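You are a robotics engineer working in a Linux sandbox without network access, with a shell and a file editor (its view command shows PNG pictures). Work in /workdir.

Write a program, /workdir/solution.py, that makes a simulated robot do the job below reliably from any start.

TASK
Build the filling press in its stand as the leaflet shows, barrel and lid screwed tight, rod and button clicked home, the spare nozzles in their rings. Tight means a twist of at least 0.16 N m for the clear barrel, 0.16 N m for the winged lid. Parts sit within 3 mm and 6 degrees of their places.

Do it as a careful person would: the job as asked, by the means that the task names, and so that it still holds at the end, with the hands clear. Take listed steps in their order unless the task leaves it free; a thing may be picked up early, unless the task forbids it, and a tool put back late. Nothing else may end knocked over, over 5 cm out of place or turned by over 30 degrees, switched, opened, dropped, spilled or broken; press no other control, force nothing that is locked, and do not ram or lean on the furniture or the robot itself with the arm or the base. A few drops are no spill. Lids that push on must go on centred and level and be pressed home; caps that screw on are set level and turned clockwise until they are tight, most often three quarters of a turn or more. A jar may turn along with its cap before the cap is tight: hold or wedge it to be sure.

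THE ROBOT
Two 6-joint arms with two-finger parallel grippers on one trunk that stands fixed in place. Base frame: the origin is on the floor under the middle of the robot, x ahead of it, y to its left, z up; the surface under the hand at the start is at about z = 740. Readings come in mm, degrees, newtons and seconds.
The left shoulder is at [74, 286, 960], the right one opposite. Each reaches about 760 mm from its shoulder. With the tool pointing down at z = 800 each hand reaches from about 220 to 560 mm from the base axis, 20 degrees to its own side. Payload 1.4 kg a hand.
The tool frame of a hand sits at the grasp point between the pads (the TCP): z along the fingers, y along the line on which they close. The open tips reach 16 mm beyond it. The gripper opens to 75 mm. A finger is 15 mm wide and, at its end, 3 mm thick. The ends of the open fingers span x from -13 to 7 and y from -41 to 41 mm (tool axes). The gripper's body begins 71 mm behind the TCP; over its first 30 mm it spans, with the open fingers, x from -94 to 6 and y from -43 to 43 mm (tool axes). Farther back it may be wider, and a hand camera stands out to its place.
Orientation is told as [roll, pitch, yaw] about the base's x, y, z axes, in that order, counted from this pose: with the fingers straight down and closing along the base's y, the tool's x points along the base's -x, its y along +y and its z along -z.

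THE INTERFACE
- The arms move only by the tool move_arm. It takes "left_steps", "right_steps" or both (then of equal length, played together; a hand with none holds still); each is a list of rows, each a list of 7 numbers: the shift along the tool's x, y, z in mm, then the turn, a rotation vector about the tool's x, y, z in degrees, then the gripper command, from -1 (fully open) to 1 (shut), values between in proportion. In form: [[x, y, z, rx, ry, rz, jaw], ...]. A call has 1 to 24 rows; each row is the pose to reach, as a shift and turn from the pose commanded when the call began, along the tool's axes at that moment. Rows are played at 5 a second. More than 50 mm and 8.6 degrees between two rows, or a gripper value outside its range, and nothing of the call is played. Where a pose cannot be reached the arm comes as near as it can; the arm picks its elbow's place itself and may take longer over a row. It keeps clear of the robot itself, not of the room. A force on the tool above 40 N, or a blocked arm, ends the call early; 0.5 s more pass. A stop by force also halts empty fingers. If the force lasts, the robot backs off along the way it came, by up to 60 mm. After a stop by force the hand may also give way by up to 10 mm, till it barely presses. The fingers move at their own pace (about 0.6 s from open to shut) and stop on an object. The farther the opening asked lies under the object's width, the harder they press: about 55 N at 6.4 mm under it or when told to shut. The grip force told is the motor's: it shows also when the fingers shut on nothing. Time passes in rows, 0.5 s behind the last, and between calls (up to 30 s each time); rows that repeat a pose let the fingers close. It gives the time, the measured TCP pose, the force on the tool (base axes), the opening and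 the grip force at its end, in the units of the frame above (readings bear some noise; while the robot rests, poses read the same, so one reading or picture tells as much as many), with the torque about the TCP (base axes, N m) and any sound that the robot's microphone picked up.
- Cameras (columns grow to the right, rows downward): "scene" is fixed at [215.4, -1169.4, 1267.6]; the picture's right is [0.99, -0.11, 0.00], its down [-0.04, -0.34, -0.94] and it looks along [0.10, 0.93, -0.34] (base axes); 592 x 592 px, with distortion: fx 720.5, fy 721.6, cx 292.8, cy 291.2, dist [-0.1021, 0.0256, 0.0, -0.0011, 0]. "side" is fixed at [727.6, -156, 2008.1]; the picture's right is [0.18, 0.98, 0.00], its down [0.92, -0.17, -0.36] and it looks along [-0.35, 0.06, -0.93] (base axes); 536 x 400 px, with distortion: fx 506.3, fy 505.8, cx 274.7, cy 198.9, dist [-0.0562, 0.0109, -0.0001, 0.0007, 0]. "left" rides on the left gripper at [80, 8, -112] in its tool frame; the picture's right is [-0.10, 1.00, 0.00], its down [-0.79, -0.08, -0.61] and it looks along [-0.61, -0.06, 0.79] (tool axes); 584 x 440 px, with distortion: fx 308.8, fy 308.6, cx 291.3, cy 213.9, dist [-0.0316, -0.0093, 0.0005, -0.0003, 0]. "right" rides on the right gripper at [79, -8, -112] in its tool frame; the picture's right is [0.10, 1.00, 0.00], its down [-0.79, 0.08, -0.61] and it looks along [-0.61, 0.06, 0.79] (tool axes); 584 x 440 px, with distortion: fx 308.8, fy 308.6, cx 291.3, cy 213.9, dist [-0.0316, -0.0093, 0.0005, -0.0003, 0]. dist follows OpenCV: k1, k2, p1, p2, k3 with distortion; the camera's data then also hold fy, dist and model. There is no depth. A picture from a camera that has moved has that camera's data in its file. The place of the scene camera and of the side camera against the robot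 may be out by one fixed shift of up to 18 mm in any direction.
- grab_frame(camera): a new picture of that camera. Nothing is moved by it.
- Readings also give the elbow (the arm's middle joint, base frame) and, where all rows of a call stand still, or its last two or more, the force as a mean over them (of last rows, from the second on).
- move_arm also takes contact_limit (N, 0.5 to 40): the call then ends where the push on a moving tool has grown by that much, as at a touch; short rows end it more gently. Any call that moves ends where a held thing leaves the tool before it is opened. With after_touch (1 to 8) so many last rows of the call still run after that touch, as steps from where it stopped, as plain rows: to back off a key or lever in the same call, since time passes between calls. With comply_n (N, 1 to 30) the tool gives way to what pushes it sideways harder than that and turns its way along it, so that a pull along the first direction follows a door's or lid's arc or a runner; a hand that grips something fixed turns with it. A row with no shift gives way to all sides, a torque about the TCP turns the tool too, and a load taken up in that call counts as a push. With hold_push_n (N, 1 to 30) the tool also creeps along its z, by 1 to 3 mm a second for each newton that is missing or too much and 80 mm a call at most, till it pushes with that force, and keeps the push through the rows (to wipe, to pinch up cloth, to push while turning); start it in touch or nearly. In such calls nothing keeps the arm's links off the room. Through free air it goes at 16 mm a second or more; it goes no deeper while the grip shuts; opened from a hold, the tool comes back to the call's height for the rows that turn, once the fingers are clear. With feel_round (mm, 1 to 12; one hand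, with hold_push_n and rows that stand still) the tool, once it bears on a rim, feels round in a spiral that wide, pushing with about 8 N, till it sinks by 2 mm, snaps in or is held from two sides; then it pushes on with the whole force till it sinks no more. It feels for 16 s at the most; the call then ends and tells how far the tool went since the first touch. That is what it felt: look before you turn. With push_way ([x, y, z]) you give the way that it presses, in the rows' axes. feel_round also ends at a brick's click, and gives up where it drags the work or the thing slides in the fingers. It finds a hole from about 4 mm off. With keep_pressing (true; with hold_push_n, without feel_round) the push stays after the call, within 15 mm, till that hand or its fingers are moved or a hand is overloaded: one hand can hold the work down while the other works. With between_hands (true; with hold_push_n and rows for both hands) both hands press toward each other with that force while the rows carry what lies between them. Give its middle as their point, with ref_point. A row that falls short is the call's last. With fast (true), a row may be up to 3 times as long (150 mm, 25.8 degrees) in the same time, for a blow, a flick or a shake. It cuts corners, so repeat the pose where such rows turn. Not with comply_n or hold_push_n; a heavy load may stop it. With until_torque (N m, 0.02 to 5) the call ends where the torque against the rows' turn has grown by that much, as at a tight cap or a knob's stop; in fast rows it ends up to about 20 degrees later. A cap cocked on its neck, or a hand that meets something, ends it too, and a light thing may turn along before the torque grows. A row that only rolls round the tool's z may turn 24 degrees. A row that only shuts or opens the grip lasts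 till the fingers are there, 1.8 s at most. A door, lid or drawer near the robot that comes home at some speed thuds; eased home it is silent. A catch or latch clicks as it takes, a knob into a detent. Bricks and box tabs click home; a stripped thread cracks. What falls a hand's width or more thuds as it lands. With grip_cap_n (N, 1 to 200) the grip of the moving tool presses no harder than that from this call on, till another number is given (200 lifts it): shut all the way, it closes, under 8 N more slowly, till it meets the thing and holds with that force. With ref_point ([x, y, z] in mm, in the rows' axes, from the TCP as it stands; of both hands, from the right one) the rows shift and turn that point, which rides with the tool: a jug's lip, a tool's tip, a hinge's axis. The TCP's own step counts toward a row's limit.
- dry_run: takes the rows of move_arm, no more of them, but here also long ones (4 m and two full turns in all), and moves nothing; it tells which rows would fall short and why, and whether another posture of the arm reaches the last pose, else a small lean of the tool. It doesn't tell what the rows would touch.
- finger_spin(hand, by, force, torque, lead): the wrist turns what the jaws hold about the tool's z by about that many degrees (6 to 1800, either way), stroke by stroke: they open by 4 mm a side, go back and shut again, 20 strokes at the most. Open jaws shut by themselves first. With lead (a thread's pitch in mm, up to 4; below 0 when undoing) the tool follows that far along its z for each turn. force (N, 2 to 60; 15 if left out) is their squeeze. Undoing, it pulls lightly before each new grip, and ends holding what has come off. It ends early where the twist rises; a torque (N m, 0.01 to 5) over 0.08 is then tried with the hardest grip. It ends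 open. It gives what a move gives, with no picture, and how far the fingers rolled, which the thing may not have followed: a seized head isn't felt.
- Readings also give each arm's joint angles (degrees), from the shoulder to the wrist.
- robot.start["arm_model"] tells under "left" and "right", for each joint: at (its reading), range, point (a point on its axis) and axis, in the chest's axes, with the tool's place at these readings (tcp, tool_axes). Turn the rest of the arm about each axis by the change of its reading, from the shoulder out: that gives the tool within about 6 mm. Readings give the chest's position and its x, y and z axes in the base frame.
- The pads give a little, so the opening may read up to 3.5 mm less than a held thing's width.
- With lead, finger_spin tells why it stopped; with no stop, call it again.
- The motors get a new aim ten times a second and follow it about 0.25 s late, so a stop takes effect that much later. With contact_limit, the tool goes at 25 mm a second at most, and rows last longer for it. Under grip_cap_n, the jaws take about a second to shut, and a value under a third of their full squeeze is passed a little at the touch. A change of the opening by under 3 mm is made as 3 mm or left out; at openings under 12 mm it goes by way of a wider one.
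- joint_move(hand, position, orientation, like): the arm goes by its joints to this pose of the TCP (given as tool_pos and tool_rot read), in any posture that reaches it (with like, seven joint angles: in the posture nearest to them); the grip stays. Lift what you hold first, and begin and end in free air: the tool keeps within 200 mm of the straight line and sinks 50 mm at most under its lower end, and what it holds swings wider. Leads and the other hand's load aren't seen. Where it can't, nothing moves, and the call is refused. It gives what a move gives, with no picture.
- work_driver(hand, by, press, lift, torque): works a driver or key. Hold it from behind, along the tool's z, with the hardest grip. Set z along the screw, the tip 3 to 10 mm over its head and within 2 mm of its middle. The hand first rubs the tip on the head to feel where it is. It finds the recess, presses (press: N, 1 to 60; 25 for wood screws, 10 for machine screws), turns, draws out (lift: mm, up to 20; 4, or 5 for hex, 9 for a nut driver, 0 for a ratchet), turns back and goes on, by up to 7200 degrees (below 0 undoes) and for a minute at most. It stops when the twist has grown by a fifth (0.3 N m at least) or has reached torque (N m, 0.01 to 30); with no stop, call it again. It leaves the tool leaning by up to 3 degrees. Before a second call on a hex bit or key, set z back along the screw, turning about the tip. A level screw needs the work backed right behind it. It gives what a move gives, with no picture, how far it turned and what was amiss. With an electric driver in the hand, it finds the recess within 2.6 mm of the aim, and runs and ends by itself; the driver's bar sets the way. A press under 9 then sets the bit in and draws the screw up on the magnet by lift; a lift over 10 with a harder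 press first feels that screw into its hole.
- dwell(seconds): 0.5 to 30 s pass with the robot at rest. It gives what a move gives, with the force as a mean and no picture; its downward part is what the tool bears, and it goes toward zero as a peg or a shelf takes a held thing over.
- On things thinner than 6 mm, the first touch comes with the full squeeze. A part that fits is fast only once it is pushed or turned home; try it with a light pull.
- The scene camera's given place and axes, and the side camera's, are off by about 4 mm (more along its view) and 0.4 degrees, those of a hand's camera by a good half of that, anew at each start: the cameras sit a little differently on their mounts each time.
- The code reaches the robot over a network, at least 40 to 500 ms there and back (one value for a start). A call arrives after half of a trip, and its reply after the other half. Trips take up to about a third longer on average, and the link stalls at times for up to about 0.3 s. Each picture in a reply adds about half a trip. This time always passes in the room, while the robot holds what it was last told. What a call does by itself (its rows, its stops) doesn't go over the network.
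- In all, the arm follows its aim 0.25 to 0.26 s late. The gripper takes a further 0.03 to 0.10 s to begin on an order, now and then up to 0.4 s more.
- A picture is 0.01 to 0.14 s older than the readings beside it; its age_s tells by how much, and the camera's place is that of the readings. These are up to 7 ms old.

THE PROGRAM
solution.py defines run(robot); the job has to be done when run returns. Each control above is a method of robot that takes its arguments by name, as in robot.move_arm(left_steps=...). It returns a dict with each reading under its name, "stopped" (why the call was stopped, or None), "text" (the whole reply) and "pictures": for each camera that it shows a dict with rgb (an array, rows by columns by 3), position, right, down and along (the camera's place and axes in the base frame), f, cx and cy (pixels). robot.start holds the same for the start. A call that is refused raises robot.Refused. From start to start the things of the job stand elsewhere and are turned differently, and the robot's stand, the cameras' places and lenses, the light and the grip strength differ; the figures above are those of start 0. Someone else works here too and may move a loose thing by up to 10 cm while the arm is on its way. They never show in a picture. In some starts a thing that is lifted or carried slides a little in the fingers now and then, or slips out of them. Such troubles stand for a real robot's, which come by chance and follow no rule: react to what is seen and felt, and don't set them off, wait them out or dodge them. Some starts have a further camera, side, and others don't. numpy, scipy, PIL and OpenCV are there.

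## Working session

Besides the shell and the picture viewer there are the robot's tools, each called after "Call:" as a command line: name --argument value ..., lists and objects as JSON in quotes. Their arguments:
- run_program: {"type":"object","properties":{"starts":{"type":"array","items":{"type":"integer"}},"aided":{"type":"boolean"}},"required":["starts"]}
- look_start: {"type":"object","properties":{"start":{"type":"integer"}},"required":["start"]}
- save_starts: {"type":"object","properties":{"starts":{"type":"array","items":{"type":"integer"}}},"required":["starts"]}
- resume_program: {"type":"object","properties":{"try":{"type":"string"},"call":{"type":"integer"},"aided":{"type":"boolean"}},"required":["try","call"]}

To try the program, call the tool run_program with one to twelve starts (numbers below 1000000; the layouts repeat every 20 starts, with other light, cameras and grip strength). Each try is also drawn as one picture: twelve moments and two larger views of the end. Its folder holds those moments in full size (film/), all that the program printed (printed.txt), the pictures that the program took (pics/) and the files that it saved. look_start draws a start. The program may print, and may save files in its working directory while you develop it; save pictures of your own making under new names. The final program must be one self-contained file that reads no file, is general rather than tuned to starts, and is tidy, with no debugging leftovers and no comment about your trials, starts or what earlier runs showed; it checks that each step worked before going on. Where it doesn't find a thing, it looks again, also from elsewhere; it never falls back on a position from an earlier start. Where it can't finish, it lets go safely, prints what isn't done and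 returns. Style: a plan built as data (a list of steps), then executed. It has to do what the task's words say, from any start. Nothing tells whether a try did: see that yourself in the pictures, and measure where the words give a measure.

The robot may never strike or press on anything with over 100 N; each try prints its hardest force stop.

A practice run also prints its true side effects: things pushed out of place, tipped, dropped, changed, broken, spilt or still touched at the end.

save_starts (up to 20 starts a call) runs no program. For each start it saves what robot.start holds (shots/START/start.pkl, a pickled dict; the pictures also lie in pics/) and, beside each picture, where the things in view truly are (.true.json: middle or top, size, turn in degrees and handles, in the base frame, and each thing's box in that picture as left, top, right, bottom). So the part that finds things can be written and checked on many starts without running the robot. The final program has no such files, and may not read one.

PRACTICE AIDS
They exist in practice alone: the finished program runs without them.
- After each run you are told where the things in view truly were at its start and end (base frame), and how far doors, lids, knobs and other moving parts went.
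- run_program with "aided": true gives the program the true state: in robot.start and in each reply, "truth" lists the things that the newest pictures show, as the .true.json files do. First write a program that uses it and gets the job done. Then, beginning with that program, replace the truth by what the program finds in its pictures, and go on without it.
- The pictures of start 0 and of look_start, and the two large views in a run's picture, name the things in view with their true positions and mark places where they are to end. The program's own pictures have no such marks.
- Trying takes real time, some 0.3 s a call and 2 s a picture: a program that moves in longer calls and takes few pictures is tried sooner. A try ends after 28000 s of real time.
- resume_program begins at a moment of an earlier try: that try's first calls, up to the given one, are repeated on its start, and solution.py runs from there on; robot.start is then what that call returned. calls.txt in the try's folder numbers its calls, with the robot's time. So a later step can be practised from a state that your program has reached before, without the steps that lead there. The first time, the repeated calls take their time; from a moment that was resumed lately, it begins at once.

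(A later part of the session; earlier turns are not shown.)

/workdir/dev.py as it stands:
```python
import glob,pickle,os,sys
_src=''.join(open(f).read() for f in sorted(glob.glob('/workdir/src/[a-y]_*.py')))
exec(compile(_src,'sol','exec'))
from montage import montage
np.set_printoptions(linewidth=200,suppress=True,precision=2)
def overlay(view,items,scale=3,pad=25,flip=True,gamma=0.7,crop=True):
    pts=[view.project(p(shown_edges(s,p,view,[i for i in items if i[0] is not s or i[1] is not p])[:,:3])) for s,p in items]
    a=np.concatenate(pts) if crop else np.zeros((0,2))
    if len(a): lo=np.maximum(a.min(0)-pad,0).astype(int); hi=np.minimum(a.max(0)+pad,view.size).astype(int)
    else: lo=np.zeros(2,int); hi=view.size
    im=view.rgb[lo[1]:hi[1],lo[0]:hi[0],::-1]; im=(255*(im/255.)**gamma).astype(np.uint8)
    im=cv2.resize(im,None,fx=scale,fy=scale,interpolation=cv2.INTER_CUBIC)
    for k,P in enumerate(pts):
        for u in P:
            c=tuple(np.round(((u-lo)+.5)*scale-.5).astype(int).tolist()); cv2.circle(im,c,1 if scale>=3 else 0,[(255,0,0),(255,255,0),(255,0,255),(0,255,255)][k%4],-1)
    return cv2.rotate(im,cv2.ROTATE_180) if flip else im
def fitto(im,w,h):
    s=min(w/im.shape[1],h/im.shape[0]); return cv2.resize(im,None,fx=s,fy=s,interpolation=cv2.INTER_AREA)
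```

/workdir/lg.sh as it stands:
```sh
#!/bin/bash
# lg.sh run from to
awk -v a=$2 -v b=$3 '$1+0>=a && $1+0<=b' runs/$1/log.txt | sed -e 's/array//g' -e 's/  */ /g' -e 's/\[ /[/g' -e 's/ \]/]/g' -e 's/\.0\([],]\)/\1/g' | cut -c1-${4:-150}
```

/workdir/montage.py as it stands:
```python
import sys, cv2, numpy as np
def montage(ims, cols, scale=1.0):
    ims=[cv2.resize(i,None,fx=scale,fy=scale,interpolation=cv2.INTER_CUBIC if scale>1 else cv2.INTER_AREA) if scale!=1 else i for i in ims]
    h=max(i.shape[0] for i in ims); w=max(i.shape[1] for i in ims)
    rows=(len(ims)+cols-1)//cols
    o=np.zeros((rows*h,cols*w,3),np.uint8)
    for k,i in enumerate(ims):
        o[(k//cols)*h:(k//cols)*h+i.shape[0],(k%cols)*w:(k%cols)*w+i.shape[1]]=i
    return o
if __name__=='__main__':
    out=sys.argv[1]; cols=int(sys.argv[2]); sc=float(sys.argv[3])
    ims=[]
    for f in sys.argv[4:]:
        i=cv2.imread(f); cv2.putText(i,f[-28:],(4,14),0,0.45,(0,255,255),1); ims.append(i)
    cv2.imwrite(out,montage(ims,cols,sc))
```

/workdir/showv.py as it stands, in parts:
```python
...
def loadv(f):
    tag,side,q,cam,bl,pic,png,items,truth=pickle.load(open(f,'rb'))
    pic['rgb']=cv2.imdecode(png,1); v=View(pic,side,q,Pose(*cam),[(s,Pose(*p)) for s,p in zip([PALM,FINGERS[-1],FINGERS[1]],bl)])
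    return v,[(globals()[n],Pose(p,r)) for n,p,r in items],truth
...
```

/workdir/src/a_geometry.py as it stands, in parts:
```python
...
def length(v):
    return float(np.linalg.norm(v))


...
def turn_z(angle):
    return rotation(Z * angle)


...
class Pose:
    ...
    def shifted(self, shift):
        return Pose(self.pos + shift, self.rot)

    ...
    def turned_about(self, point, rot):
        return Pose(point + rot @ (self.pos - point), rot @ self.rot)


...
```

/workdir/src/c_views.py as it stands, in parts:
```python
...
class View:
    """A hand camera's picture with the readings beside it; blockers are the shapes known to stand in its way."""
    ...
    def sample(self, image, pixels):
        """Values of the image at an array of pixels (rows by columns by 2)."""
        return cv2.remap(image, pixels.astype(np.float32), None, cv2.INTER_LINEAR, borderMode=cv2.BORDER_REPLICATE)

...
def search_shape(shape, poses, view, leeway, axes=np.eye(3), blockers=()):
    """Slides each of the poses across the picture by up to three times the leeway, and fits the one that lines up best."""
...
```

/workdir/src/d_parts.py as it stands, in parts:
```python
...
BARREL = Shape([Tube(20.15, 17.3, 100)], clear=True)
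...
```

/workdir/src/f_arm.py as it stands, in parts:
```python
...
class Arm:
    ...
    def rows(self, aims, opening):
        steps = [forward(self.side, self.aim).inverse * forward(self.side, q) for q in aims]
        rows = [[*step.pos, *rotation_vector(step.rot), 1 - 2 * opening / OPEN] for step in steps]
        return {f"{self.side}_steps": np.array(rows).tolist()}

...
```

```bash
cd /workdir; ls runs/046_start26 | grep -v "^st\|^v" | tr '\n' ' '; tail -5 runs/046_start26/printed.txt; tail -3 runs/046_start26/calls.txt; ./lg.sh 046_start26 170 500 210 | head -40
```

```text
calls.txt film film.png log.txt pics printed.txt s193.pkl s217.pkl s238.pkl s262.pkl s283.pkl s307.pkl s330.pkl s354.pkl s379.pkl s403.pkl s424.pkl s448.pkl s469.pkl s75.pkl solution.py barrel: the barrel is never where it was seen
467 937.8 s move_arm
468 939.1 s dwell
469 939.5 s grab_frame
171 measure stand 0.78 744 [0.81 1.03 1.78 -0.1 0.21 -0.05]
171 check yellow nozzle 0.83 149 [-0.53 0.11 0.8 -0.69 -0.21 0.23]
171 truth ([522, 103, 782], [763, 801], -162, 0)
171 ===== screw_tight barrel
171 take barrel left tilt -45 70 False [613.93 -105.48 760.55] ('relay', ([375., 375., 740.]), np.True_)
174 measure barrel 0.48 355 [-0.84 0.38 -1.37 0.1 0.35 -0.27]
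174 measure barrel 0.48 355 [-0.69 0.34 -1.54 0.1 0.36 -0.26]
193 locate barrel 6
193 find barrel [0.74 0.69 0.54] (([567.95, -89.52, 760.55]), 90) ([573, -102, 760], [740, 781], -17, 90)
193 take barrel left tilt -45 70 False [616.16 -102.76 760.55] ('relay', ([375., 375., 740.]), np.True_)
198 measure barrel 0.47 372 [-2.76 -0.86 -0.61 0.05 0.18 -0.76]
198 measure barrel 0.47 372 [-2.77 -0.86 -0.6 0.05 0.17 -0.77]
217 locate barrel 6
217 find barrel [0.73 0.72 0.24] (([464.01, -255.49, 760.55]), 89) ([573, -102, 760], [740, 781], -17, 90)
217 take barrel right tilt 52 70 False [465.17 -305.48 760.55] ('relay', ([400., 75., 740.]), np.True_)
220 measure barrel 0.34 372 [1.77 2.43 -0.21 -0. 0. -5.27]
220 measure barrel 0.34 372 [1.63 2.7 -0.75 -0.02 0. -5.19]
238 locate barrel 6
238 find barrel [0.76 0.55 0.53] (([563.91, -93.38, 760.55]), 90) ([573, -102, 760], [740, 781], -17, 90)
238 take barrel left tilt -45 70 False [611.82 -107.71 760.55] ('relay', ([375., 375., 740.]), np.True_)
243 measure barrel 0.45 372 [0.2 2.67 -0.41 0.03 0.12 0.22]
243 measure barrel 0.45 372 [0.24 2.68 -0.44 0.04 0.12 0.24]
262 locate barrel 6
262 find barrel [0.79 0.74 0.23] (([464.18, -255.88, 760.55]), 90) ([573, -102, 760], [740, 781], -17, 90)
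262 take barrel right tilt 52 70 False [465.06 -305.87 760.55] ('relay', ([400., 75., 740.]), np.True_)
265 measure barrel 0.4 372 [2.84 1.41 1.13 0.05 -0. -5.56]
265 measure barrel 0.41 372 [-0.29 1.92 2.29 0.06 -0. -5.55]
283 locate barrel 6
283 find barrel [0.77 0.56 0.47] (([564.03, -93.05, 760.55]), 90) ([573, -102, 760], [740, 781], -17, 90)
283 take barrel left tilt -45 70 False [611.94 -107.37 760.55] ('relay', ([375., 375., 740.]), np.True_)
288 measure barrel 0.47 372 [0.6 2.56 -0.46 0.06 0.19 0.33]
288 measure barrel 0.48 372 [0.69 2.56 -0.57 0.06 0.21 0.35]
307 locate barrel 6
307 find barrel [0.78 0.73 0.28] (([464.9 , -255.19, 760.55]), 90) ([573, -102, 760], [740, 781], -17, 90)
307 take barrel right tilt 52 70 False [465.92 -305.18 760.55] ('relay', ([400., 75., 740.]), np.True_)
310 measure barrel 0.34 372 [2.4 2.09 0.55 0.07 -0. -5.25]
310 measure barrel 0.38 343 [-15.98 1.6 0.47 -0.02 -0. 0.09]
330 locate barrel 6
330 find barrel [0.77 0.63 0.6] (([566.44, -89.95, 760.55]), 90) ([573, -102, 760], [740, 781], -17, 90)
330 take barrel left tilt -45 70 False [614.69 -103.09 760.55] ('relay', ([375., 375., 740.]), np.True_)
```

```bash
cd /workdir && ./lg.sh 046_start30 440 900 210 | head -70
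```

```text
442 stroke left 22 70
446 measure stand 0.72 727 [0.58 -0.81 3.56 -0.07 0.44 0.12]
453 grip [-1.09 -0.55 -0.99] [-2.5 0.92 -2.34] 39.8
453 loosen 
455 undo 145.0 of 285.00000000000085 -0.16840657089564504
458 stroke left 30 70
462 measure stand 0.71 614 [0.53 0.01 2.35 -0.03 0.31 -0.08]
466 grip [-0.86 -0.68 -0.49] [-3.73 -2.15 -6.29] 40.1
466 loosen 
467 undo 100.00000000000057 of 140.00000000000057 -0.15358099615958987
470 stroke left 22 70
473 measure stand 0.71 662 [-3.12 1.05 2.54 -0.2 0.26 -0.04]
477 grip [-0.36 0.27 0.09] [-2.31 -1.31 -1.55] 39.8
478 free -80.00000000000023 -0.08
481 risen? 0.85 232 0.45 172
484 slid? 0.67 0.74 [-0.38 0.97 -3.1 0.34 0.25 -0.23]
484 in hand 0.74 344 [0.46 0.72 0.52 -0.01 -0.05 0.02]
486 put down [-1.22 0.1 1.94 0.04 0.16 0.1]
488 truth ([539, 266, 818], [768, 868], -86, 180)
488 ===== screw_tight barrel
488 take barrel right tilt -70 30 True [523.68 275.13 840.] ('relay', ([375. , -168.3 , 760.55]), np.False_)
493 measure barrel 0.9 209 [-0.19 -1.48 -0.17 -0.04 0.31 6.]
498 grip [-0.2 0.28 1.25] [-2.41 1.64 1.15] 39.8
501 in hand 0.69 250 [0.2 1.05 1.67 0.04 0.37 -0.44]
505 slid? 0.55 0.58 [1.11 -2.28 -0.97 -0.14 -0.02 -0.22]
505 wider 0.51 0.58 [-1.08 -0.09 -1.04 0.02 1.07 -0.1]
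505 in hand 0.58 267 [-1.32 -0.09 -1.37 0.01 -0.24 -0.1]
507 put down [-2.06 -0.47 1.56 0.06 0.67 -0.12]
509 take barrel right tilt 52 70 False [372.79 -168.78 760.55] ('relay', ([400., 50., 740.]), np.True_)
513 measure barrel 0.44 372 [1.48 -1.12 0.76 0.18 0.1 -0.41]
513 measure barrel 0.44 372 [1.47 -1.12 1. 0.18 0.1 -0.45]
531 locate barrel 6
531 find barrel [0.75 0.5 0.49] (([346.31, -127.28, 760.55]), 90) ([354, -134, 760], [732, 789], -151, 90)
531 take barrel right tilt 52 70 False [371.26 -170.61 760.55] ('relay', ([400., -25., 740.]), np.True_)
535 measure barrel 0.5 372 [0.38 0.06 0.27 0.13 0.07 -0.01]
535 measure barrel 0.53 372 [0.51 0.06 1.35 0.13 0.08 0.1]
555 locate barrel 6
555 find barrel [0.77 0.56 0.54] (([346.91, -127.26, 760.55]), 90) ([354, -134, 760], [732, 789], -151, 90)
555 take barrel right tilt 52 70 False [370.97 -171.09 760.55] ('relay', ([400., -25., 740.]), np.True_)
559 measure barrel 0.45 372 [0.13 0.31 -0.27 0.14 0.08 0.77]
559 measure barrel 0.46 372 [0.16 0.32 -0.3 0.15 0.08 0.78]
579 locate barrel 6
579 find barrel [0.75 0.54 0.53] (([347.4 , -127.44, 760.55]), 90) ([354, -134, 760], [732, 789], -151, 90)
579 take barrel right tilt 52 70 False [371.6 -171.2 760.55] ('relay', ([400., -25., 740.]), np.True_)
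583 measure barrel 0.41 372 [0.11 0.83 -0.06 0.1 0.06 0.85]
583 measure barrel 0.42 372 [2.83 2.32 0.29 0.1 0.05 0.45]
603 locate barrel 6
603 find barrel [0.75 0.54 0.53] (([346.91, -127.15, 760.55]), 90) ([354, -134, 760], [732, 789], -151, 90)
603 take barrel right tilt 52 70 False [371. -170.96 760.55] ('relay', ([400., -25., 740.]), np.True_)
607 measure barrel 0.47 372 [0.76 0.43 -0.04 0.1 0.06 1.14]
607 measure barrel 0.47 372 [0.77 0.43 -0.04 0.1 0.06 1.15]
627 locate barrel 6
627 find barrel [0.76 0.55 0.54] (([347.28, -127.27, 760.55]), 90) ([354, -134, 760], [732, 789], -151, 90)
627 take barrel right tilt 52 70 False [371.4 -171.07 760.55] ('relay', ([400., -25., 740.]), np.True_)
631 measure barrel 0.41 372 [0.08 0.65 0. 0.15 0.08 0.8]
631 measure barrel 0.41 372 [0.03 0.62 0.01 0.15 0.08 0.74]
651 locate barrel 6
651 find barrel [0.74 0.55 0.54] (([347.1 , -127.29, 760.55]), 90) ([354, -134, 760], [732, 789], -151, 90)
651 take barrel right tilt 52 70 False [371.32 -171.04 760.55] ('relay', ([400., -25., 740.]), np.True_)
655 measure barrel 0.42 372 [0.25 0.62 0.31 0.11 0.06 0.86]
655 measure barrel 0.42 372 [0.27 0.63 0.38 0.11 0.06 0.88]
675 locate barrel 6
675 find barrel [0.74 0.52 0.51] (([346.99, -127.18, 760.55]), 90) ([354, -134, 760], [732, 789], -151, 90)
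675 take barrel right tilt 52 70 False [371.05 -171.01 760.55] ('relay', ([400., -25., 740.]), np.True_)
679 measure barrel 0.48 372 [1. 0.54 0.25 0.09 0.05 1.33]
679 measure barrel 0.47 372 [1.02 0.55 0.31 0.09 0.05 1.34]
699 locate barrel 6
699 find barrel [0.76 0.54 0.53] (([347.13, -127.37, 760.55]), 90) ([354, -134, 760], [732, 789], -151, 90)
699 TROUBLE the barrel is never where it was seen
703 take barrel right tilt 52 70 False [371.46 -171.05 760.55] ('relay', ([400., -25., 740.]), np.True_)
```

```bash
cd /workdir && free -m; cat /sys/fs/cgroup/memory.max /sys/fs/cgroup/memory.events 2>/dev/null; du -sh runs; df -h . | tail -1; cat src/c_views.py src/h_find.py
```

```text
               total        used        free      shared  buff/cache   available
Mem:            3984         382        3167          13         676        3602
Swap:              0           0           0
6.9G	runs
/dev/vda        252G  8.4G   73G  11% /
# ---------------------------------------------------------------- pictures and fitting shapes to them

class View:
    """A hand camera's picture with the readings beside it; blockers are the shapes known to stand in its way."""

    def __init__(self, picture, side, q, camera, blockers):
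        self.side, self.q, self.camera, self.blockers = side, q, camera, blockers
        self.jitter = np.zeros(6)  # what the joints were off in this picture alone
        self.rgb = np.ascontiguousarray(picture["rgb"])
        self.size = np.array(self.rgb.shape[1::-1])
        self.focal = np.array([picture["f"], picture.get("fy", picture["f"])], float)
        self.middle = np.array([picture["cx"], picture["cy"]], float)
        self.lens = np.array(picture.get("dist", np.zeros(5)), float)
        self.tone = cv2.GaussianBlur(self.rgb.astype(np.float32), (0, 0), 0.7)
        gx, gy = (cv2.Sobel(self.tone, cv2.CV_32F, *d, scale=1 / 8) for d in ((1, 0), (0, 1)))
        xx, yy, xy = (gx * gx).sum(2), (gy * gy).sum(2), (gx * gy).sum(2)
        light = cv2.GaussianBlur(self.tone.mean(2), (0, 0), 4) + 60
        self.grain = light * max(float(np.percentile(np.sqrt(xx + yy) / light, 35)), 0.003)
        self.lines = cv2.GaussianBlur(np.dstack([xx - yy, 2 * xy]) / (xx + yy + (4 * self.grain) ** 2)[..., None], (0, 0), 0.8)

    def move_to(self, camera):
        """Takes a better estimate of where the camera was."""
        self.blockers = [(shape, camera * self.camera.inverse * pose) for shape, pose in self.blockers]
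        self.camera = camera

    def uncovered(self):
        """A mask of the pixels that the hand does not cover."""
        mask = np.ones(self.rgb.shape[:2], np.uint8)
        for shape, pose in self.blockers:
            for solid in shape.solids:
                cv2.fillConvexPoly(mask, cv2.convexHull(self.project(pose(solid.corners)).astype(np.int32)), 0)
        mask[int(self.size[1] * 0.7):] = 0
        return cv2.erode(mask, np.ones((13, 13)))

    def project(self, points):
        """Pixels of points in the base frame; those behind the camera land far outside the picture."""
        p = self.camera.inverse(points)
        depth = np.maximum(p[..., 2], 1e-3)
        x, y = p[..., 0] / depth, p[..., 1] / depth
        k1, k2, p1, p2, k3 = self.lens
        r2 = np.minimum(x * x + y * y, 2.0)
        gain = 1 + r2 * (k1 + r2 * (k2 + r2 * k3))
        xc, yc = np.clip(x, -2, 2), np.clip(y, -2, 2)
        bent = np.stack([x * gain + 2 * p1 * xc * yc + p2 * (r2 + 2 * xc * xc),
                         y * gain + 2 * p2 * xc * yc + p1 * (r2 + 2 * yc * yc)], -1)
        return np.clip(bent * self.focal + self.middle, -1e4, 1e4)

    def straightened(self, pixels):
        """Pixels as the slopes of their rays in the camera's frame."""
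        matrix = np.array([[self.focal[0], 0, self.middle[0]], [0, self.focal[1], self.middle[1]], [0, 0, 1]])
        return cv2.undistortPoints(np.array(pixels, float).reshape(-1, 1, 2), matrix, self.lens).reshape(-1, 2)

    def rays(self, pixels):
        slopes = self.straightened(pixels)
        return unit(np.c_[slopes, np.ones(len(slopes))]) @ self.camera.rot.T

    def shows(self, pixels, border=2):
        return ((pixels >= border) & (pixels <= self.size - 1 - border)).all(-1)

    def sample(self, image, pixels):
        """Values of the image at an array of pixels (rows by columns by 2)."""
        return cv2.remap(image, pixels.astype(np.float32), None, cv2.INTER_LINEAR, borderMode=cv2.BORDER_REPLICATE)

    def trace(self, edges, pose):
        """Where edges lie in the picture, and their normals there."""
        pixels = self.project(pose(edges[:, :3]))
        along = unit(self.project(pose(edges[:, :3] + 0.2 * edges[:, 3:])) - pixels)
        return pixels, along[:, ::-1] * [1, -1]

    def contrast(self, pixels, normals, offsets):
        """How sharply the colour changes along each normal at each offset, in units of the grain."""
        points = pixels[:, None] + normals[:, None] * offsets[None, :, None]
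        across, along = 0.75 * normals[:, None], normals[:, None, ::-1] * [1, -1]
        change = sum(self.sample(self.tone, points + across + k * along) -
                     self.sample(self.tone, points - across + k * along) for k in (-1.2, 0, 1.2))
        return np.linalg.norm(change, axis=2) / (4.5 * self.sample(self.grain, pixels[:, None]))

    def nearest_edges(self, pixels, normals, reach):
        """The offset of the likeliest edge along each normal, and a weight that is 0 where there is none."""
        offsets = np.arange(-np.ceil(reach) - 1, np.ceil(reach) + 1.01, 0.5)
        strength = self.contrast(pixels, normals, offsets)
        left, mid, right = strength[:, :-2], strength[:, 1:-1], strength[:, 2:]
        merit = np.where((mid >= left) & (mid > right) & (mid > 1.8), mid / (mid + 6), 0)
        best = (merit * np.exp(-(offsets[1:-1] / reach) ** 2)).argmax(1)
        rows = np.arange(len(best))
        a, b, c = left[rows, best], mid[rows, best], right[rows, best]
        offset = offsets[1:-1][best] + 0.25 * np.clip((c - a) / np.maximum(2 * b - a - c, 1e-6), -1, 1)
        return offset, np.minimum(merit[rows, best] * 2, 1)


@dataclass
class Fit:
    pose: Pose
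    match: float = 0.0       # share of the visible edges that were found in the pictures
    count: int = 0           # number of visible edge points
    information: np.ndarray = None  # inverse covariance of the pose, from the pictures alone


def shown_edges(shape, pose, view, blockers=()):
    edges = shape.visible_edges(pose, view.camera.pos, [*(b for b in view.blockers if b[0] is not shape), *blockers])
    return edges[view.shows(view.project(pose(edges[:, :3])), 3)]


def shift_scores(shape, pose, view, shifts, blockers=(), most=200):
    """For each shift of the shape, how well its edges line up with those of the picture (up to 1)."""
    edges = shown_edges(shape, pose, view, blockers)
    if len(edges) < 8:
        return np.zeros(len(shifts))
    edges = edges[np.linspace(0, len(edges) - 1, min(most, len(edges))).astype(int)]
    nx, ny = view.trace(edges, pose)[1].T
    lines = view.sample(view.lines, view.project(pose(edges[:, :3]) + shifts[:, None]))
    return (lines[..., 0] * (nx * nx - ny * ny) + lines[..., 1] * 2 * nx * ny).mean(1)


def grid(radius, step):
    """Points of a level square grid within the radius."""
    steps = np.arange(-np.floor(radius / step), np.floor(radius / step) + 1) * step
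    points = np.stack(np.meshgrid(steps, steps, [0]), -1).reshape(-1, 3)
    return points[np.linalg.norm(points, axis=1) <= radius + step / 2]


def fit_shape(shape, pose, views, leeway, axes=np.eye(3), blockers=(), reach=4.0):
    """Moves the shape onto the edges in the views.

    leeway tells how far it may lie from the pose along and about the given axes.
    """
    prior, frame = pose, block_diag(axes, axes)
    stiffness = frame @ np.diag(1 / np.square(leeway)) @ frame.T
    fit, shown = Fit(pose), []
    for k, radius in enumerate(np.r_[np.geomspace(reach, 1.5, 5), 1.5, 1.5]):
        if k in (0, 3):
            shown = [(view, shown_edges(shape, pose, view, blockers)) for view in views]
            shown = [(view, edges) for view, edges in shown if len(edges) >= 8]
        if not shown:
            return Fit(pose)
        normal, slope, found = stiffness.copy(), stiffness @ pose.step_to(prior), []
        for view, edges in shown:
            pixels, normals = view.trace(edges, pose)
            offset, weight = view.nearest_edges(pixels, normals, radius)
            found.append((weight > 0) & (abs(offset) < 1.0))
            points = pose(edges[:, :3])
            pull = np.stack([((view.project(points + 0.1 * axis) - pixels) * normals).sum(1) * 10 for axis in (X, Y, Z)], 1)
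            rows = np.c_[pull, np.radians(np.cross(points - pose.pos, pull))]
            weight = weight / (1 + (offset / (0.4 * radius)) ** 2) / max(1.0, len(edges) / 200)
            normal += rows.T @ (rows * weight[:, None])
            slope += rows.T @ (offset * weight)
        pose = pose.moved(np.linalg.solve(normal, slope))
        found = np.concatenate(found)
        fit = Fit(pose, float(found.mean()), len(found), normal - stiffness)
    return fit


def search_shape(shape, poses, view, leeway, axes=np.eye(3), blockers=()):
    """Slides each of the poses across the picture by up to three times the leeway, and fits the one that lines up best."""
    spread = axes @ np.diag(np.square(leeway[:3])) @ axes.T
    sight = poses[0](shape.centre) - view.camera.pos
    across = np.linalg.svd(sight[None])[2][1:]
    slides = grid(3 * max(leeway[:3]), 1.2 * length(sight) / view.focal[0])[:, :2]
    shifts = slides @ np.linalg.solve(across @ spread @ across.T, across @ spread)
    unlikely = (shifts @ np.linalg.inv(spread) * shifts).sum(1) / 9
    shifts, unlikely = shifts[unlikely <= 1], unlikely[unlikely <= 1]
    best, score = poses[0], -np.inf
    for pose in poses:
        scores = shift_scores(shape, pose, view, shifts, blockers) - 0.06 * unlikely
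        if scores.max() > score:
            best, score = pose.shifted(shifts[scores.argmax()]), scores.max()
    return fit_shape(shape, best, [view], leeway, axes, blockers, reach=2.5)


# ---------------------------------------------------------------- finding things on the table

class EdgeMap:
    """The edges of several views, laid on level planes over the table. A level edge shows sharply on the plane at its height."""
    CORNER, CELL, CELLS = np.array([140.0, -440.0, TABLE]), 2.0, (360, 480)
    LOWEST, LAYER, LAYERS = -18.0, 3.0, 45
    COARSE = 8

    def __init__(self, views):
        rows, columns = (np.arange(n // self.COARSE) * self.COARSE + (self.COARSE - 1) / 2 for n in self.CELLS)
        plane = self.CORNER + self.CELL * (rows[:, None, None] * X + columns[:, None] * Y)
        images = [self.level_edges(view) for view in views]
        self.spectra = np.zeros((self.LAYERS, *self.CELLS), np.complex64)
        for k in range(self.LAYERS):
            total = np.zeros((*self.CELLS, 3), np.float32)
            for view, image in zip(views, images):
                nearness = np.clip((620 - np.linalg.norm(plane - view.camera.pos, axis=2)) / 200, 0, 1)
                coarse = np.dstack([view.project(plane + Z * (self.LOWEST + k * self.LAYER)), nearness]).astype(np.float32)
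                fine = cv2.resize(coarse, self.CELLS[::-1])
                total += cv2.remap(image, np.ascontiguousarray(fine[..., :2]), None, cv2.INTER_LINEAR) * fine[..., 2:]
            self.spectra[k] = fft2((total[..., 0] + 1j * total[..., 1]) / (total[..., 2] + 0.5))

    @staticmethod
    def level_edges(view):
        """For each pixel the twofold heading that its edge would have if it were level, and whether the pixel counts."""
        lines = cv2.GaussianBlur(view.lines, (0, 0), 0.8)
        strength, angle = np.hypot(lines[..., 0], lines[..., 1]), np.arctan2(lines[..., 1], lines[..., 0]) / 2
        x, y = np.meshgrid(*((np.arange(n) - c) / f for n, c, f in zip(view.size, view.middle, view.focal)))
        normals = np.dstack([np.cos(angle), np.sin(angle), -x * np.cos(angle) - y * np.sin(angle)]) @ view.camera.rot.T
        heading = 2 * np.arctan2(normals[..., 1], normals[..., 0])
        image = np.dstack([strength * np.cos(heading), strength * np.sin(heading), np.ones_like(x)])
        return (image * view.uncovered()[..., None]).astype(np.float32)

    def scores(self, shape, pose, lifts):
        """How well the shape's upper edges fit when it is moved to each cell, and lifted by each number of layers."""
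        edges = shape.visible_edges(pose, Z * 5000)
        points, ways = pose(edges[:, :3]), edges[:, 3:] @ pose.rot.T
        level = abs(ways[:, 2]) < 0.6
        points, marks = points[level], -np.exp(2j * np.arctan2(ways[level, 1], ways[level, 0])) / level.sum()
        layers = np.round((points[:, 2] - TABLE - self.LOWEST) / self.LAYER).astype(int)
        cells = np.round(points[:, :2] / self.CELL).astype(int)
        total = np.zeros((len(lifts), *self.CELLS), np.complex64)
        for layer in np.unique(layers[layers + max(lifts) < self.LAYERS]):
            pattern = np.zeros(self.CELLS, np.complex64)
            np.add.at(pattern, tuple(cells[layers == layer].T), marks[layers == layer])
            total += self.spectra[layer + np.array(lifts)] * fft2(pattern).conj()
        return ifft2(total).real

    def candidates(self, shape, poses, count, lifts):
        """The best places for a shape that rests in one of the poses, which are given over the origin."""
        best, which = np.full(self.CELLS, -1, np.float32), np.zeros(self.CELLS, int)
        for k, pose in enumerate(poses):
            for j, scores in enumerate(self.scores(shape, pose, lifts)):
                which[scores > best] = k * len(lifts) + j
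                best = np.maximum(best, scores)
        peaks = np.argwhere(best == cv2.dilate(best, np.ones((11, 11))))
        found = []
        for cell in peaks[np.argsort(-best[tuple(peaks.T)])[:count]]:
            k, j = divmod(which[tuple(cell)], len(lifts))
            found.append(poses[k].shifted([*(self.CORNER[:2] + cell * self.CELL), lifts[j] * self.LAYER]))
        return found


def rest_poses(thing, lean):
    period = 360 if lean % 180 else thing.period
    count = max(1, round(period * thing.shape.radius / 280))
    return [resting(thing.shape, yaw, lean) for yaw in np.arange(count) * period / count]


def best_views(point, views, count=10):
    """The nearest of the views in which the hand leaves the point in sight."""
    def shown(view):
        return view.shows(view.project(point), 10) and not any(
            shape.hides(pose.inverse(point[None]), pose.inverse(view.camera.pos))[0] for shape, pose in view.blockers)
    return sorted(filter(shown, views), key=lambda view: length(view.camera.pos - point))[:count]


def has_colour(thing, pose, views, blockers=()):
    if not thing.colour:
        return True
    seen = []
    for view in views:
        edges = shown_edges(thing.shape, pose, view, blockers)
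        if len(edges) >= 8:
            mask = np.zeros(view.rgb.shape[:2], np.uint8)
            cv2.fillConvexPoly(mask, cv2.convexHull(view.project(pose(edges[:, :3])).astype(np.int32)), 1)
            pixels = view.tone[mask > 0] + 1
            seen.append(np.median(pixels / pixels.sum(1, keepdims=True), 0))
    return bool(seen) and length(np.median(seen, 0) - thing.colour) < 0.11


def leaning_sheets(points):
    """The room behind each leaflet that the points show."""
    high, sheets = points[points[:, 2] > TABLE + 60], []
    groups = connected_components(distance_matrix(high, high) < 70)[1] if len(high) else []
    for group in np.nonzero(np.bincount(groups) >= 20)[0]:
        x, y, z = high[groups == group].T
        rows, weight = np.c_[np.ones(len(x)), y, z], np.ones(len(x))
        for _ in range(6):
            plane = np.linalg.lstsq(rows * weight[:, None], x * weight, rcond=None)[0]
            weight = 1 / np.hypot(1, (rows @ plane - x) / 3)
        sheets.append(Hull([(plane @ [1, side, height] + depth, side, height) for depth in (-5, 250)
                            for side in (y.min() - 30, y.max() + 30) for height in (TABLE - 60, z.max() + 40)]))
    return sheets
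```

```bash
cd /workdir && cat src/b_shapes.py; cat showv.py; python3 showv.py 046_start26 c 174_measure 220_measure 243_measure; cp v/s.png v/s1.png; python3 showv.py 046_start30 c 513_measure 535_measure 493_measure; python3 -c "
import cv2,numpy as np
a,b=cv2.imread('v/s1.png'),cv2.imread('v/s.png'); w=max(a.shape[1],b.shape[1]); p=lambda x:np.pad(x,((0,0),(0,w-x.shape[1]),(0,0))); cv2.imwrite('v/s.png',np.vstack([p(a),p(b)]))"
```

```text
# ---------------------------------------------------------------- shapes and their edges

EDGE_SPACING = 1.5


def line_points(a, b, spacing=EDGE_SPACING):
    """Points along a line, each with the line's direction."""
    count = max(1, int(length(b - a) / spacing))
    points = a + (b - a) * ((np.arange(count) + 0.5) / count)[:, None]
    return np.c_[points, np.tile(unit(b - a), (count, 1))]


def circle_points(radius, height, x=0.0):
    a = np.linspace(0, 2 * np.pi, max(12, int(2 * np.pi * radius / EDGE_SPACING)), endpoint=False) + 0.01
    return np.c_[x + radius * np.cos(a), radius * np.sin(a), np.full(len(a), height), -np.sin(a), np.cos(a), 0 * a]


class Lathe:
    """A solid turned about an upright axis; its profile of (radius, height) runs anticlockwise."""
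    CELL = 0.1

    def __init__(self, profile, x=0.0):
        self.profile, self.centre = np.array(profile, float), X * x
        self.low = self.profile[:, 1].min() - 1
        cells = (self.profile - [0, self.low]) / self.CELL
        self.section = np.zeros(np.ceil(cells.max(0))[::-1].astype(int) + 10, np.uint8)
        cv2.fillPoly(self.section, [np.round(cells * 16).astype(np.int32)], 1, shift=4)
        self.corners = np.array([turn_z(a) @ [r * 1.02, 0, h] for r, h in self.profile for a in range(0, 360, 30)]) + self.centre

    def contains(self, p):
        r = np.hypot(p[..., 0] - self.centre[0], p[..., 1]) / self.CELL + 0.5
        h = (p[..., 2] - self.low) / self.CELL + 0.5
        rows, columns = self.section.shape
        return self.section[np.clip(h, 0, rows - 1).astype(int), np.minimum(r, columns - 1).astype(int)] > 0

    def edges(self):
        return np.concatenate([circle_points(r, h, self.centre[0]) for r, h in self.profile if r > 0])

    def outline(self, eye):
        """The lines along which the rising walls turn away from the eye, each with its outward normal."""
        eye, lines = eye - self.centre, []
        for (r0, h0), (r1, h1) in zip(self.profile, np.roll(self.profile, -1, 0)):
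            if h1 - h0 < 1 or min(r0, r1) <= 0:
                continue
            slope = (r1 - r0) / (h1 - h0)
            cosine = (r0 + slope * (eye[2] - h0)) / max(length(eye[:2]), 1e-6)
            if abs(cosine) < 1:
                for sign in (-1, 1):
                    out = turn_z(bearing(eye) + sign * np.degrees(np.arccos(cosine)))[:, 0]
                    line = line_points(self.centre + out * r0 + Z * h0, self.centre + out * r1 + Z * h1)
                    lines.append(np.c_[line, np.tile(out, (len(line), 1))])
        return lines


class Tube(Lathe):
    """A clear tube, whose bore shows at the end that is nearer to the eye."""

    def __init__(self, radius, bore, height):
        super().__init__([(0, 0), (radius, 0), (radius, height), (0, height)])
        self.bore, self.height = bore, height

    def outline(self, eye):
        rim = circle_points(self.bore, self.height * (eye[2] > self.height / 2))
        return [*super().outline(eye), np.c_[rim, np.zeros((len(rim), 3))]]


class Hull:
    """A convex solid."""

    def __init__(self, corners):
        self.corners = np.array(corners, float)
        self.hull = ConvexHull(self.corners)
        self.planes = np.unique(self.hull.equations.round(5), axis=0)

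    def contains(self, p):
        return self.distance(p) < 0

    def distance(self, p):
        return (p @ self.planes[:, :3].T + self.planes[:, 3]).max(-1)

    def edges(self):
        hull, lines = self.hull, []
        for i, neighbours in enumerate(hull.neighbors):
            for k, j in enumerate(neighbours):
                if j > i and hull.equations[i, :3] @ hull.equations[j, :3] < 0.99:
                    lines.append(line_points(*self.corners[np.delete(hull.simplices[i], k)]))
        return np.concatenate(lines)

    def outline(self, eye):
        return []


def prism(outline, low, high):
    return Hull([(x, y, z) for x, y in outline for z in (low, high)])


def box(xs, ys, zs):
    return Hull(list(itertools.product(xs, ys, zs)))


def hexagon(across, x=0.0):
    """Two of its flats face along x."""
    return [turn_z(30 + 60 * k)[:2, 0] * across / np.sqrt(3) + [x, 0] for k in range(6)]


def cylinder(radius, low, high, x=0.0):
    return Lathe([(0, low), (radius, low), (radius, high), (0, high)], x)


class Shape:
    """Solids less holes, with painted marks; it tells which of its edges an eye can see."""
    SIGHT_STEPS = np.r_[0.4, np.arange(1, 16, 1.0), np.arange(16, 60, 2.0), np.arange(60, 130, 4.0)]

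    def __init__(self, solids, holes=(), marks=(), clear=False):
        self.solids, self.holes, self.clear = solids, holes, clear
        edges = np.concatenate([s.edges() for s in (*solids, *holes)])
        across = unit(np.cross(edges[:, 3:], [0.37, 0.61, 0.7]))
        angles = np.radians(np.arange(7, 360, 15.0))[:, None, None]
        around = np.cos(angles) * across + np.sin(angles) * np.cross(edges[:, 3:], across)
        inside = self.contains(edges[:, :3] + 0.7 * around)
        share = inside.mean(0)
        outward = -unit((around * inside[..., None]).sum(0))
        sharp = (share > 0.1) & (share < 0.9) & (abs(share - 0.5) > 0.08)
        painted = [np.c_[mark, np.tile(Z, (len(mark), 1))] for mark in marks]
        self.edges = np.concatenate([np.c_[edges, outward][sharp], *painted])
        self.corners = np.concatenate([solid.corners for solid in solids])
        self.low, self.high = self.edges[:, :3].min(0), self.edges[:, :3].max(0)
        self.centre, self.radius = (self.low + self.high) / 2, length(self.high - self.low) / 2

    def contains(self, p):
        inside = np.any([s.contains(p) for s in self.solids], 0)
        return inside & ~np.any([h.contains(p) for h in self.holes], 0) if self.holes else inside

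    def hides(self, points, eye):
        """Which of the points, given in this shape's frame, it covers from the eye."""
        hidden = np.zeros(len(points), bool)
        way = unit(eye - points)
        with np.errstate(divide="ignore", invalid="ignore"):
            a, b = (self.low - 1 - points) / way, (self.high + 1 - points) / way
        enter, leave = np.maximum(np.minimum(a, b).max(1), 0), np.maximum(a, b).min(1)
        crossing = np.nonzero(leave > enter)[0]
        if len(crossing):
            steps = self.SIGHT_STEPS[self.SIGHT_STEPS < (leave - enter)[crossing].max() + 4]
            samples = points[crossing, None] + way[crossing, None] * (enter[crossing, None] + steps)[..., None]
            hidden[crossing] = self.contains(samples).any(1)
        return hidden

    def visible_edges(self, pose, eye, blockers=()):
        """Rows of point and direction, in this shape's frame; blockers are pairs of shape and pose."""
        own_eye = pose.inverse(eye)
        edges = np.concatenate([self.edges] + [line for s in self.solids for line in s.outline(own_eye)])
        lifted = edges[:, :3] + 0.25 * edges[:, 6:]
        shown = ~self.hides(lifted, own_eye) | self.clear
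        for shape, place in blockers:
            shown[shown] = ~shape.hides((place.inverse * pose)(lifted[shown]), place.inverse(eye))
        return edges[shown, :6]


class Group:
    """Shapes that are fixed to one another, as pairs of shape and pose; none of them outweighs the others in a fit."""
    MOST_EDGES = 400

    def __init__(self, members):
        self.members, self.centre = members, np.mean([place(shape.centre) for shape, place in members], 0)

    def visible_edges(self, pose, eye, blockers=()):
        rows = []
        for shape, place in self.members:
            others = [(s, pose * p) for s, p in self.members if p is not place]
            edges = shape.visible_edges(pose * place, eye, [*blockers, *others])
            edges = edges[::len(edges) // self.MOST_EDGES + 1]
            rows.append(np.c_[place(edges[:, :3]), edges[:, 3:] @ place.rot.T])
        return np.concatenate(rows)


from dev import *
def loadv(f):
    tag,side,q,cam,bl,pic,png,items,truth=pickle.load(open(f,'rb'))
    pic['rgb']=cv2.imdecode(png,1); v=View(pic,side,q,Pose(*cam),[(s,Pose(*p)) for s,p in zip([PALM,FINGERS[-1],FINGERS[1]],bl)])
    return v,[(globals()[n],Pose(p,r)) for n,p,r in items],truth
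if __name__=='__main__':
    d=sys.argv[1]; full=sys.argv[2]=='f'; ims=[]
    for k in sys.argv[3:]:
        for f in sorted(glob.glob(f'runs/{d}/v{k}*.pkl' if '_' in k else f'runs/{d}/v{k}_*.pkl'))[:1]:
            v,items,_=loadv(f); im=fitto(overlay(v,items,scale=2 if full else 3,crop=not full,pad=30),440 if full else 330,330)
            c=np.zeros((330,440 if full else 330,3),np.uint8); c[:im.shape[0],:im.shape[1]]=im[:330,:c.shape[1]]; cv2.putText(c,os.path.basename(f)[:-4],(3,12),0,.45,(255,255,255)); ims.append(c)
    n=3 if full else 4
    while len(ims)%n and len(ims)>n: ims.append(ims[0]*0)
    cv2.imwrite('v/s.png',np.vstack([np.hstack(ims[i:i+n]) for i in range(0,len(ims),n)]))
```

View /workdir/v/s.png

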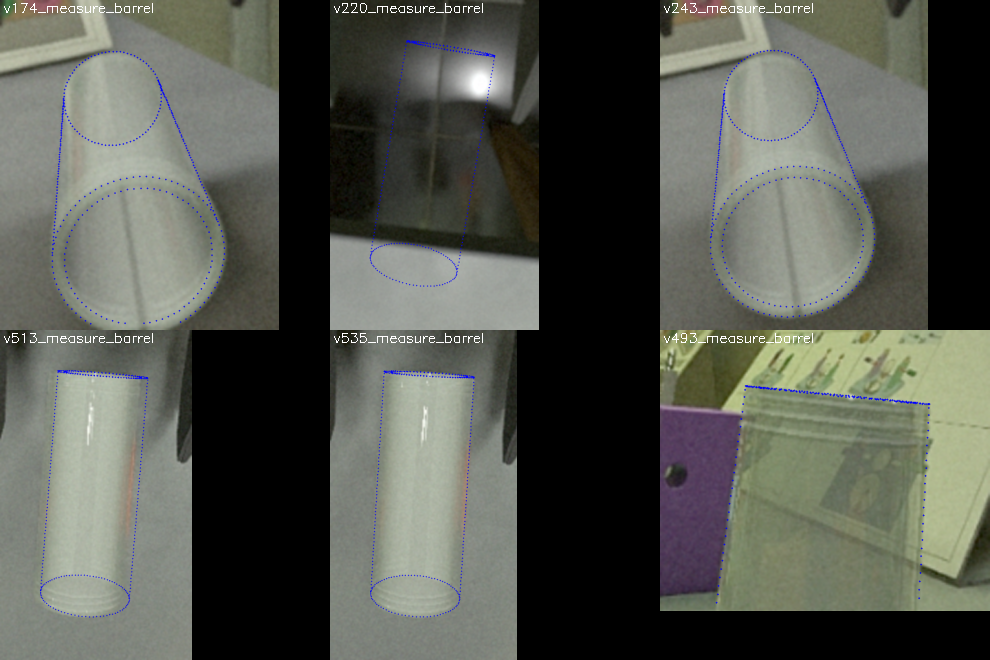

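```bash
cd /workdir && cat > t36.py <<'E'
from showv import *
import dev
def make(span,thr=1.8):
    def contrast(self,pixels,normals,offsets):
        points = pixels[:, None] + normals[:, None] * offsets[None, :, None]
        across, along = 0.75 * normals[:, None], normals[:, None, ::-1] * [1, -1]
        change = sum(self.sample(self.tone, points + across + k * along) - self.sample(self.tone, points - across + k * along) for k in span)
        return np.linalg.norm(change, axis=2) / (1.5*np.sqrt(3*len(span)) * self.sample(self.grain, pixels[:, None]))*1.8/thr
    return contrast
spans=[make((-1.2,0,1.2)),make(np.arange(-3,3.1,1.5),2.0),make(np.arange(-6,6.1,1.5),2.0),make(np.arange(-6,6.1,1.5),2.5)]
seen=set(); rng=np.random.default_rng(0); rows=[]
for f in sorted(glob.glob('runs/0[34]*/v*_measure_barrel.pkl')):
    if int(f[5:8])<33: continue
    v,items,truth=loadv(f); p=items[0][1]; t=truth['barrel']
    d=length((p(BARREL.centre)-t['centre'])[:2]); key=(f.split('/')[1],tuple((p.pos/15).round()),v.side)
    if key in seen: continue
    seen.add(key); out=[]; fal=[]
    shifts=[turn_z(a)[:,0]*60 for a in (0,90,180,270)]
    for c in spans:
        View.contrast=c
        out.append(search_shape(BARREL,[p],v,(3,3,1.2,.2,.2,3)).match)
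        fs=[search_shape(BARREL,[p.shifted(s).turned_about(p(BARREL.centre)+s,turn_z(50))],v,(6,6,2.4,.2,.2,3)) for s in shifts]
        fal.append(max([x.match for x in fs if x.count>100] or [0]))
    rows.append((d<35,*out,*fal))
    if out[0]<0.62 or d>35: print(f[5:-19],round(d),np.array(out),np.array(fal))
R=np.array(rows); T=R[R[:,0]>0]; print(len(T)); 
for q in (0,5,25,50): print(q,np.percentile(T[:,1:5],q,0),'false',np.percentile(R[:,5:],100-q,0))
E
python3 t36.py
```

```text
033_start5/v197 19 [0.31 0.34 0.4  0.36] [0.3  0.3  0.36 0.29]
033_start5/v220 8 [0.6  0.58 0.57 0.57] [0.31 0.31 0.39 0.37]
033_start6/v484 13 [0.58 0.59 0.56 0.56] [0.24 0.24 0.29 0.27]
034_start7/v1339 5 [0.42 0.37 0.43 0.43] [0.64 0.63 0.67 0.64]
034_start7/v758 14 [0.58 0.56 0.55 0.55] [0.61 0.62 0.7  0.67]
035_start19/v176 26 [0.51 0.51 0.5  0.47] [0.32 0.31 0.37 0.33]
035_start19/v485 22 [0.59 0.6  0.65 0.63] [0.31 0.29 0.34 0.28]
037_start12/v181 22 [0.6  0.59 0.62 0.59] [0.33 0.35 0.37 0.33]
037_start13/v182 63 [0.31 0.28 0.28 0.26] [0.36 0.39 0.45 0.44]
040_start15/v542 5 [0.62 0.64 0.64 0.65] [0.3  0.33 0.34 0.32]
040_start15/v561 2 [0.56 0.56 0.59 0.57] [0.19 0.24 0.29 0.25]
046_start25/v210 11 [0.58 0.57 0.57 0.53] [0.29 0.32 0.32 0.3 ]
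046_start26/v174 13 [0.53 0.55 0.59 0.58] [0.24 0.26 0.29 0.28]
046_start26/v220 188 [0.33 0.37 0.37 0.35] [0.39 0.41 0.43 0.4 ]
046_start26/v310 196 [0.34 0.35 0.4  0.37] [0.28 0.32 0.32 0.27]
046_start26/v406 186 [0.37 0.36 0.37 0.37] [0.32 0.36 0.39 0.32]
046_start27/v198 5 [0.56 0.55 0.61 0.59] [0.26 0.28 0.37 0.27]
046_start30/v513 9 [0.56 0.59 0.65 0.61] [0.3  0.33 0.49 0.43]
046_start64/v310 14 [0.6  0.57 0.56 0.55] [0.4  0.42 0.47 0.43]
151
0 [0.31 0.34 0.4  0.36] false [0.89 0.9  0.9  0.9 ]
5 [0.58 0.57 0.58 0.57] false [0.59 0.58 0.62 0.61]
25 [0.69 0.69 0.69 0.69] false [0.42 0.43 0.46 0.43]
50 [0.76 0.77 0.77 0.75] false [0.34 0.35 0.39 0.36]
```

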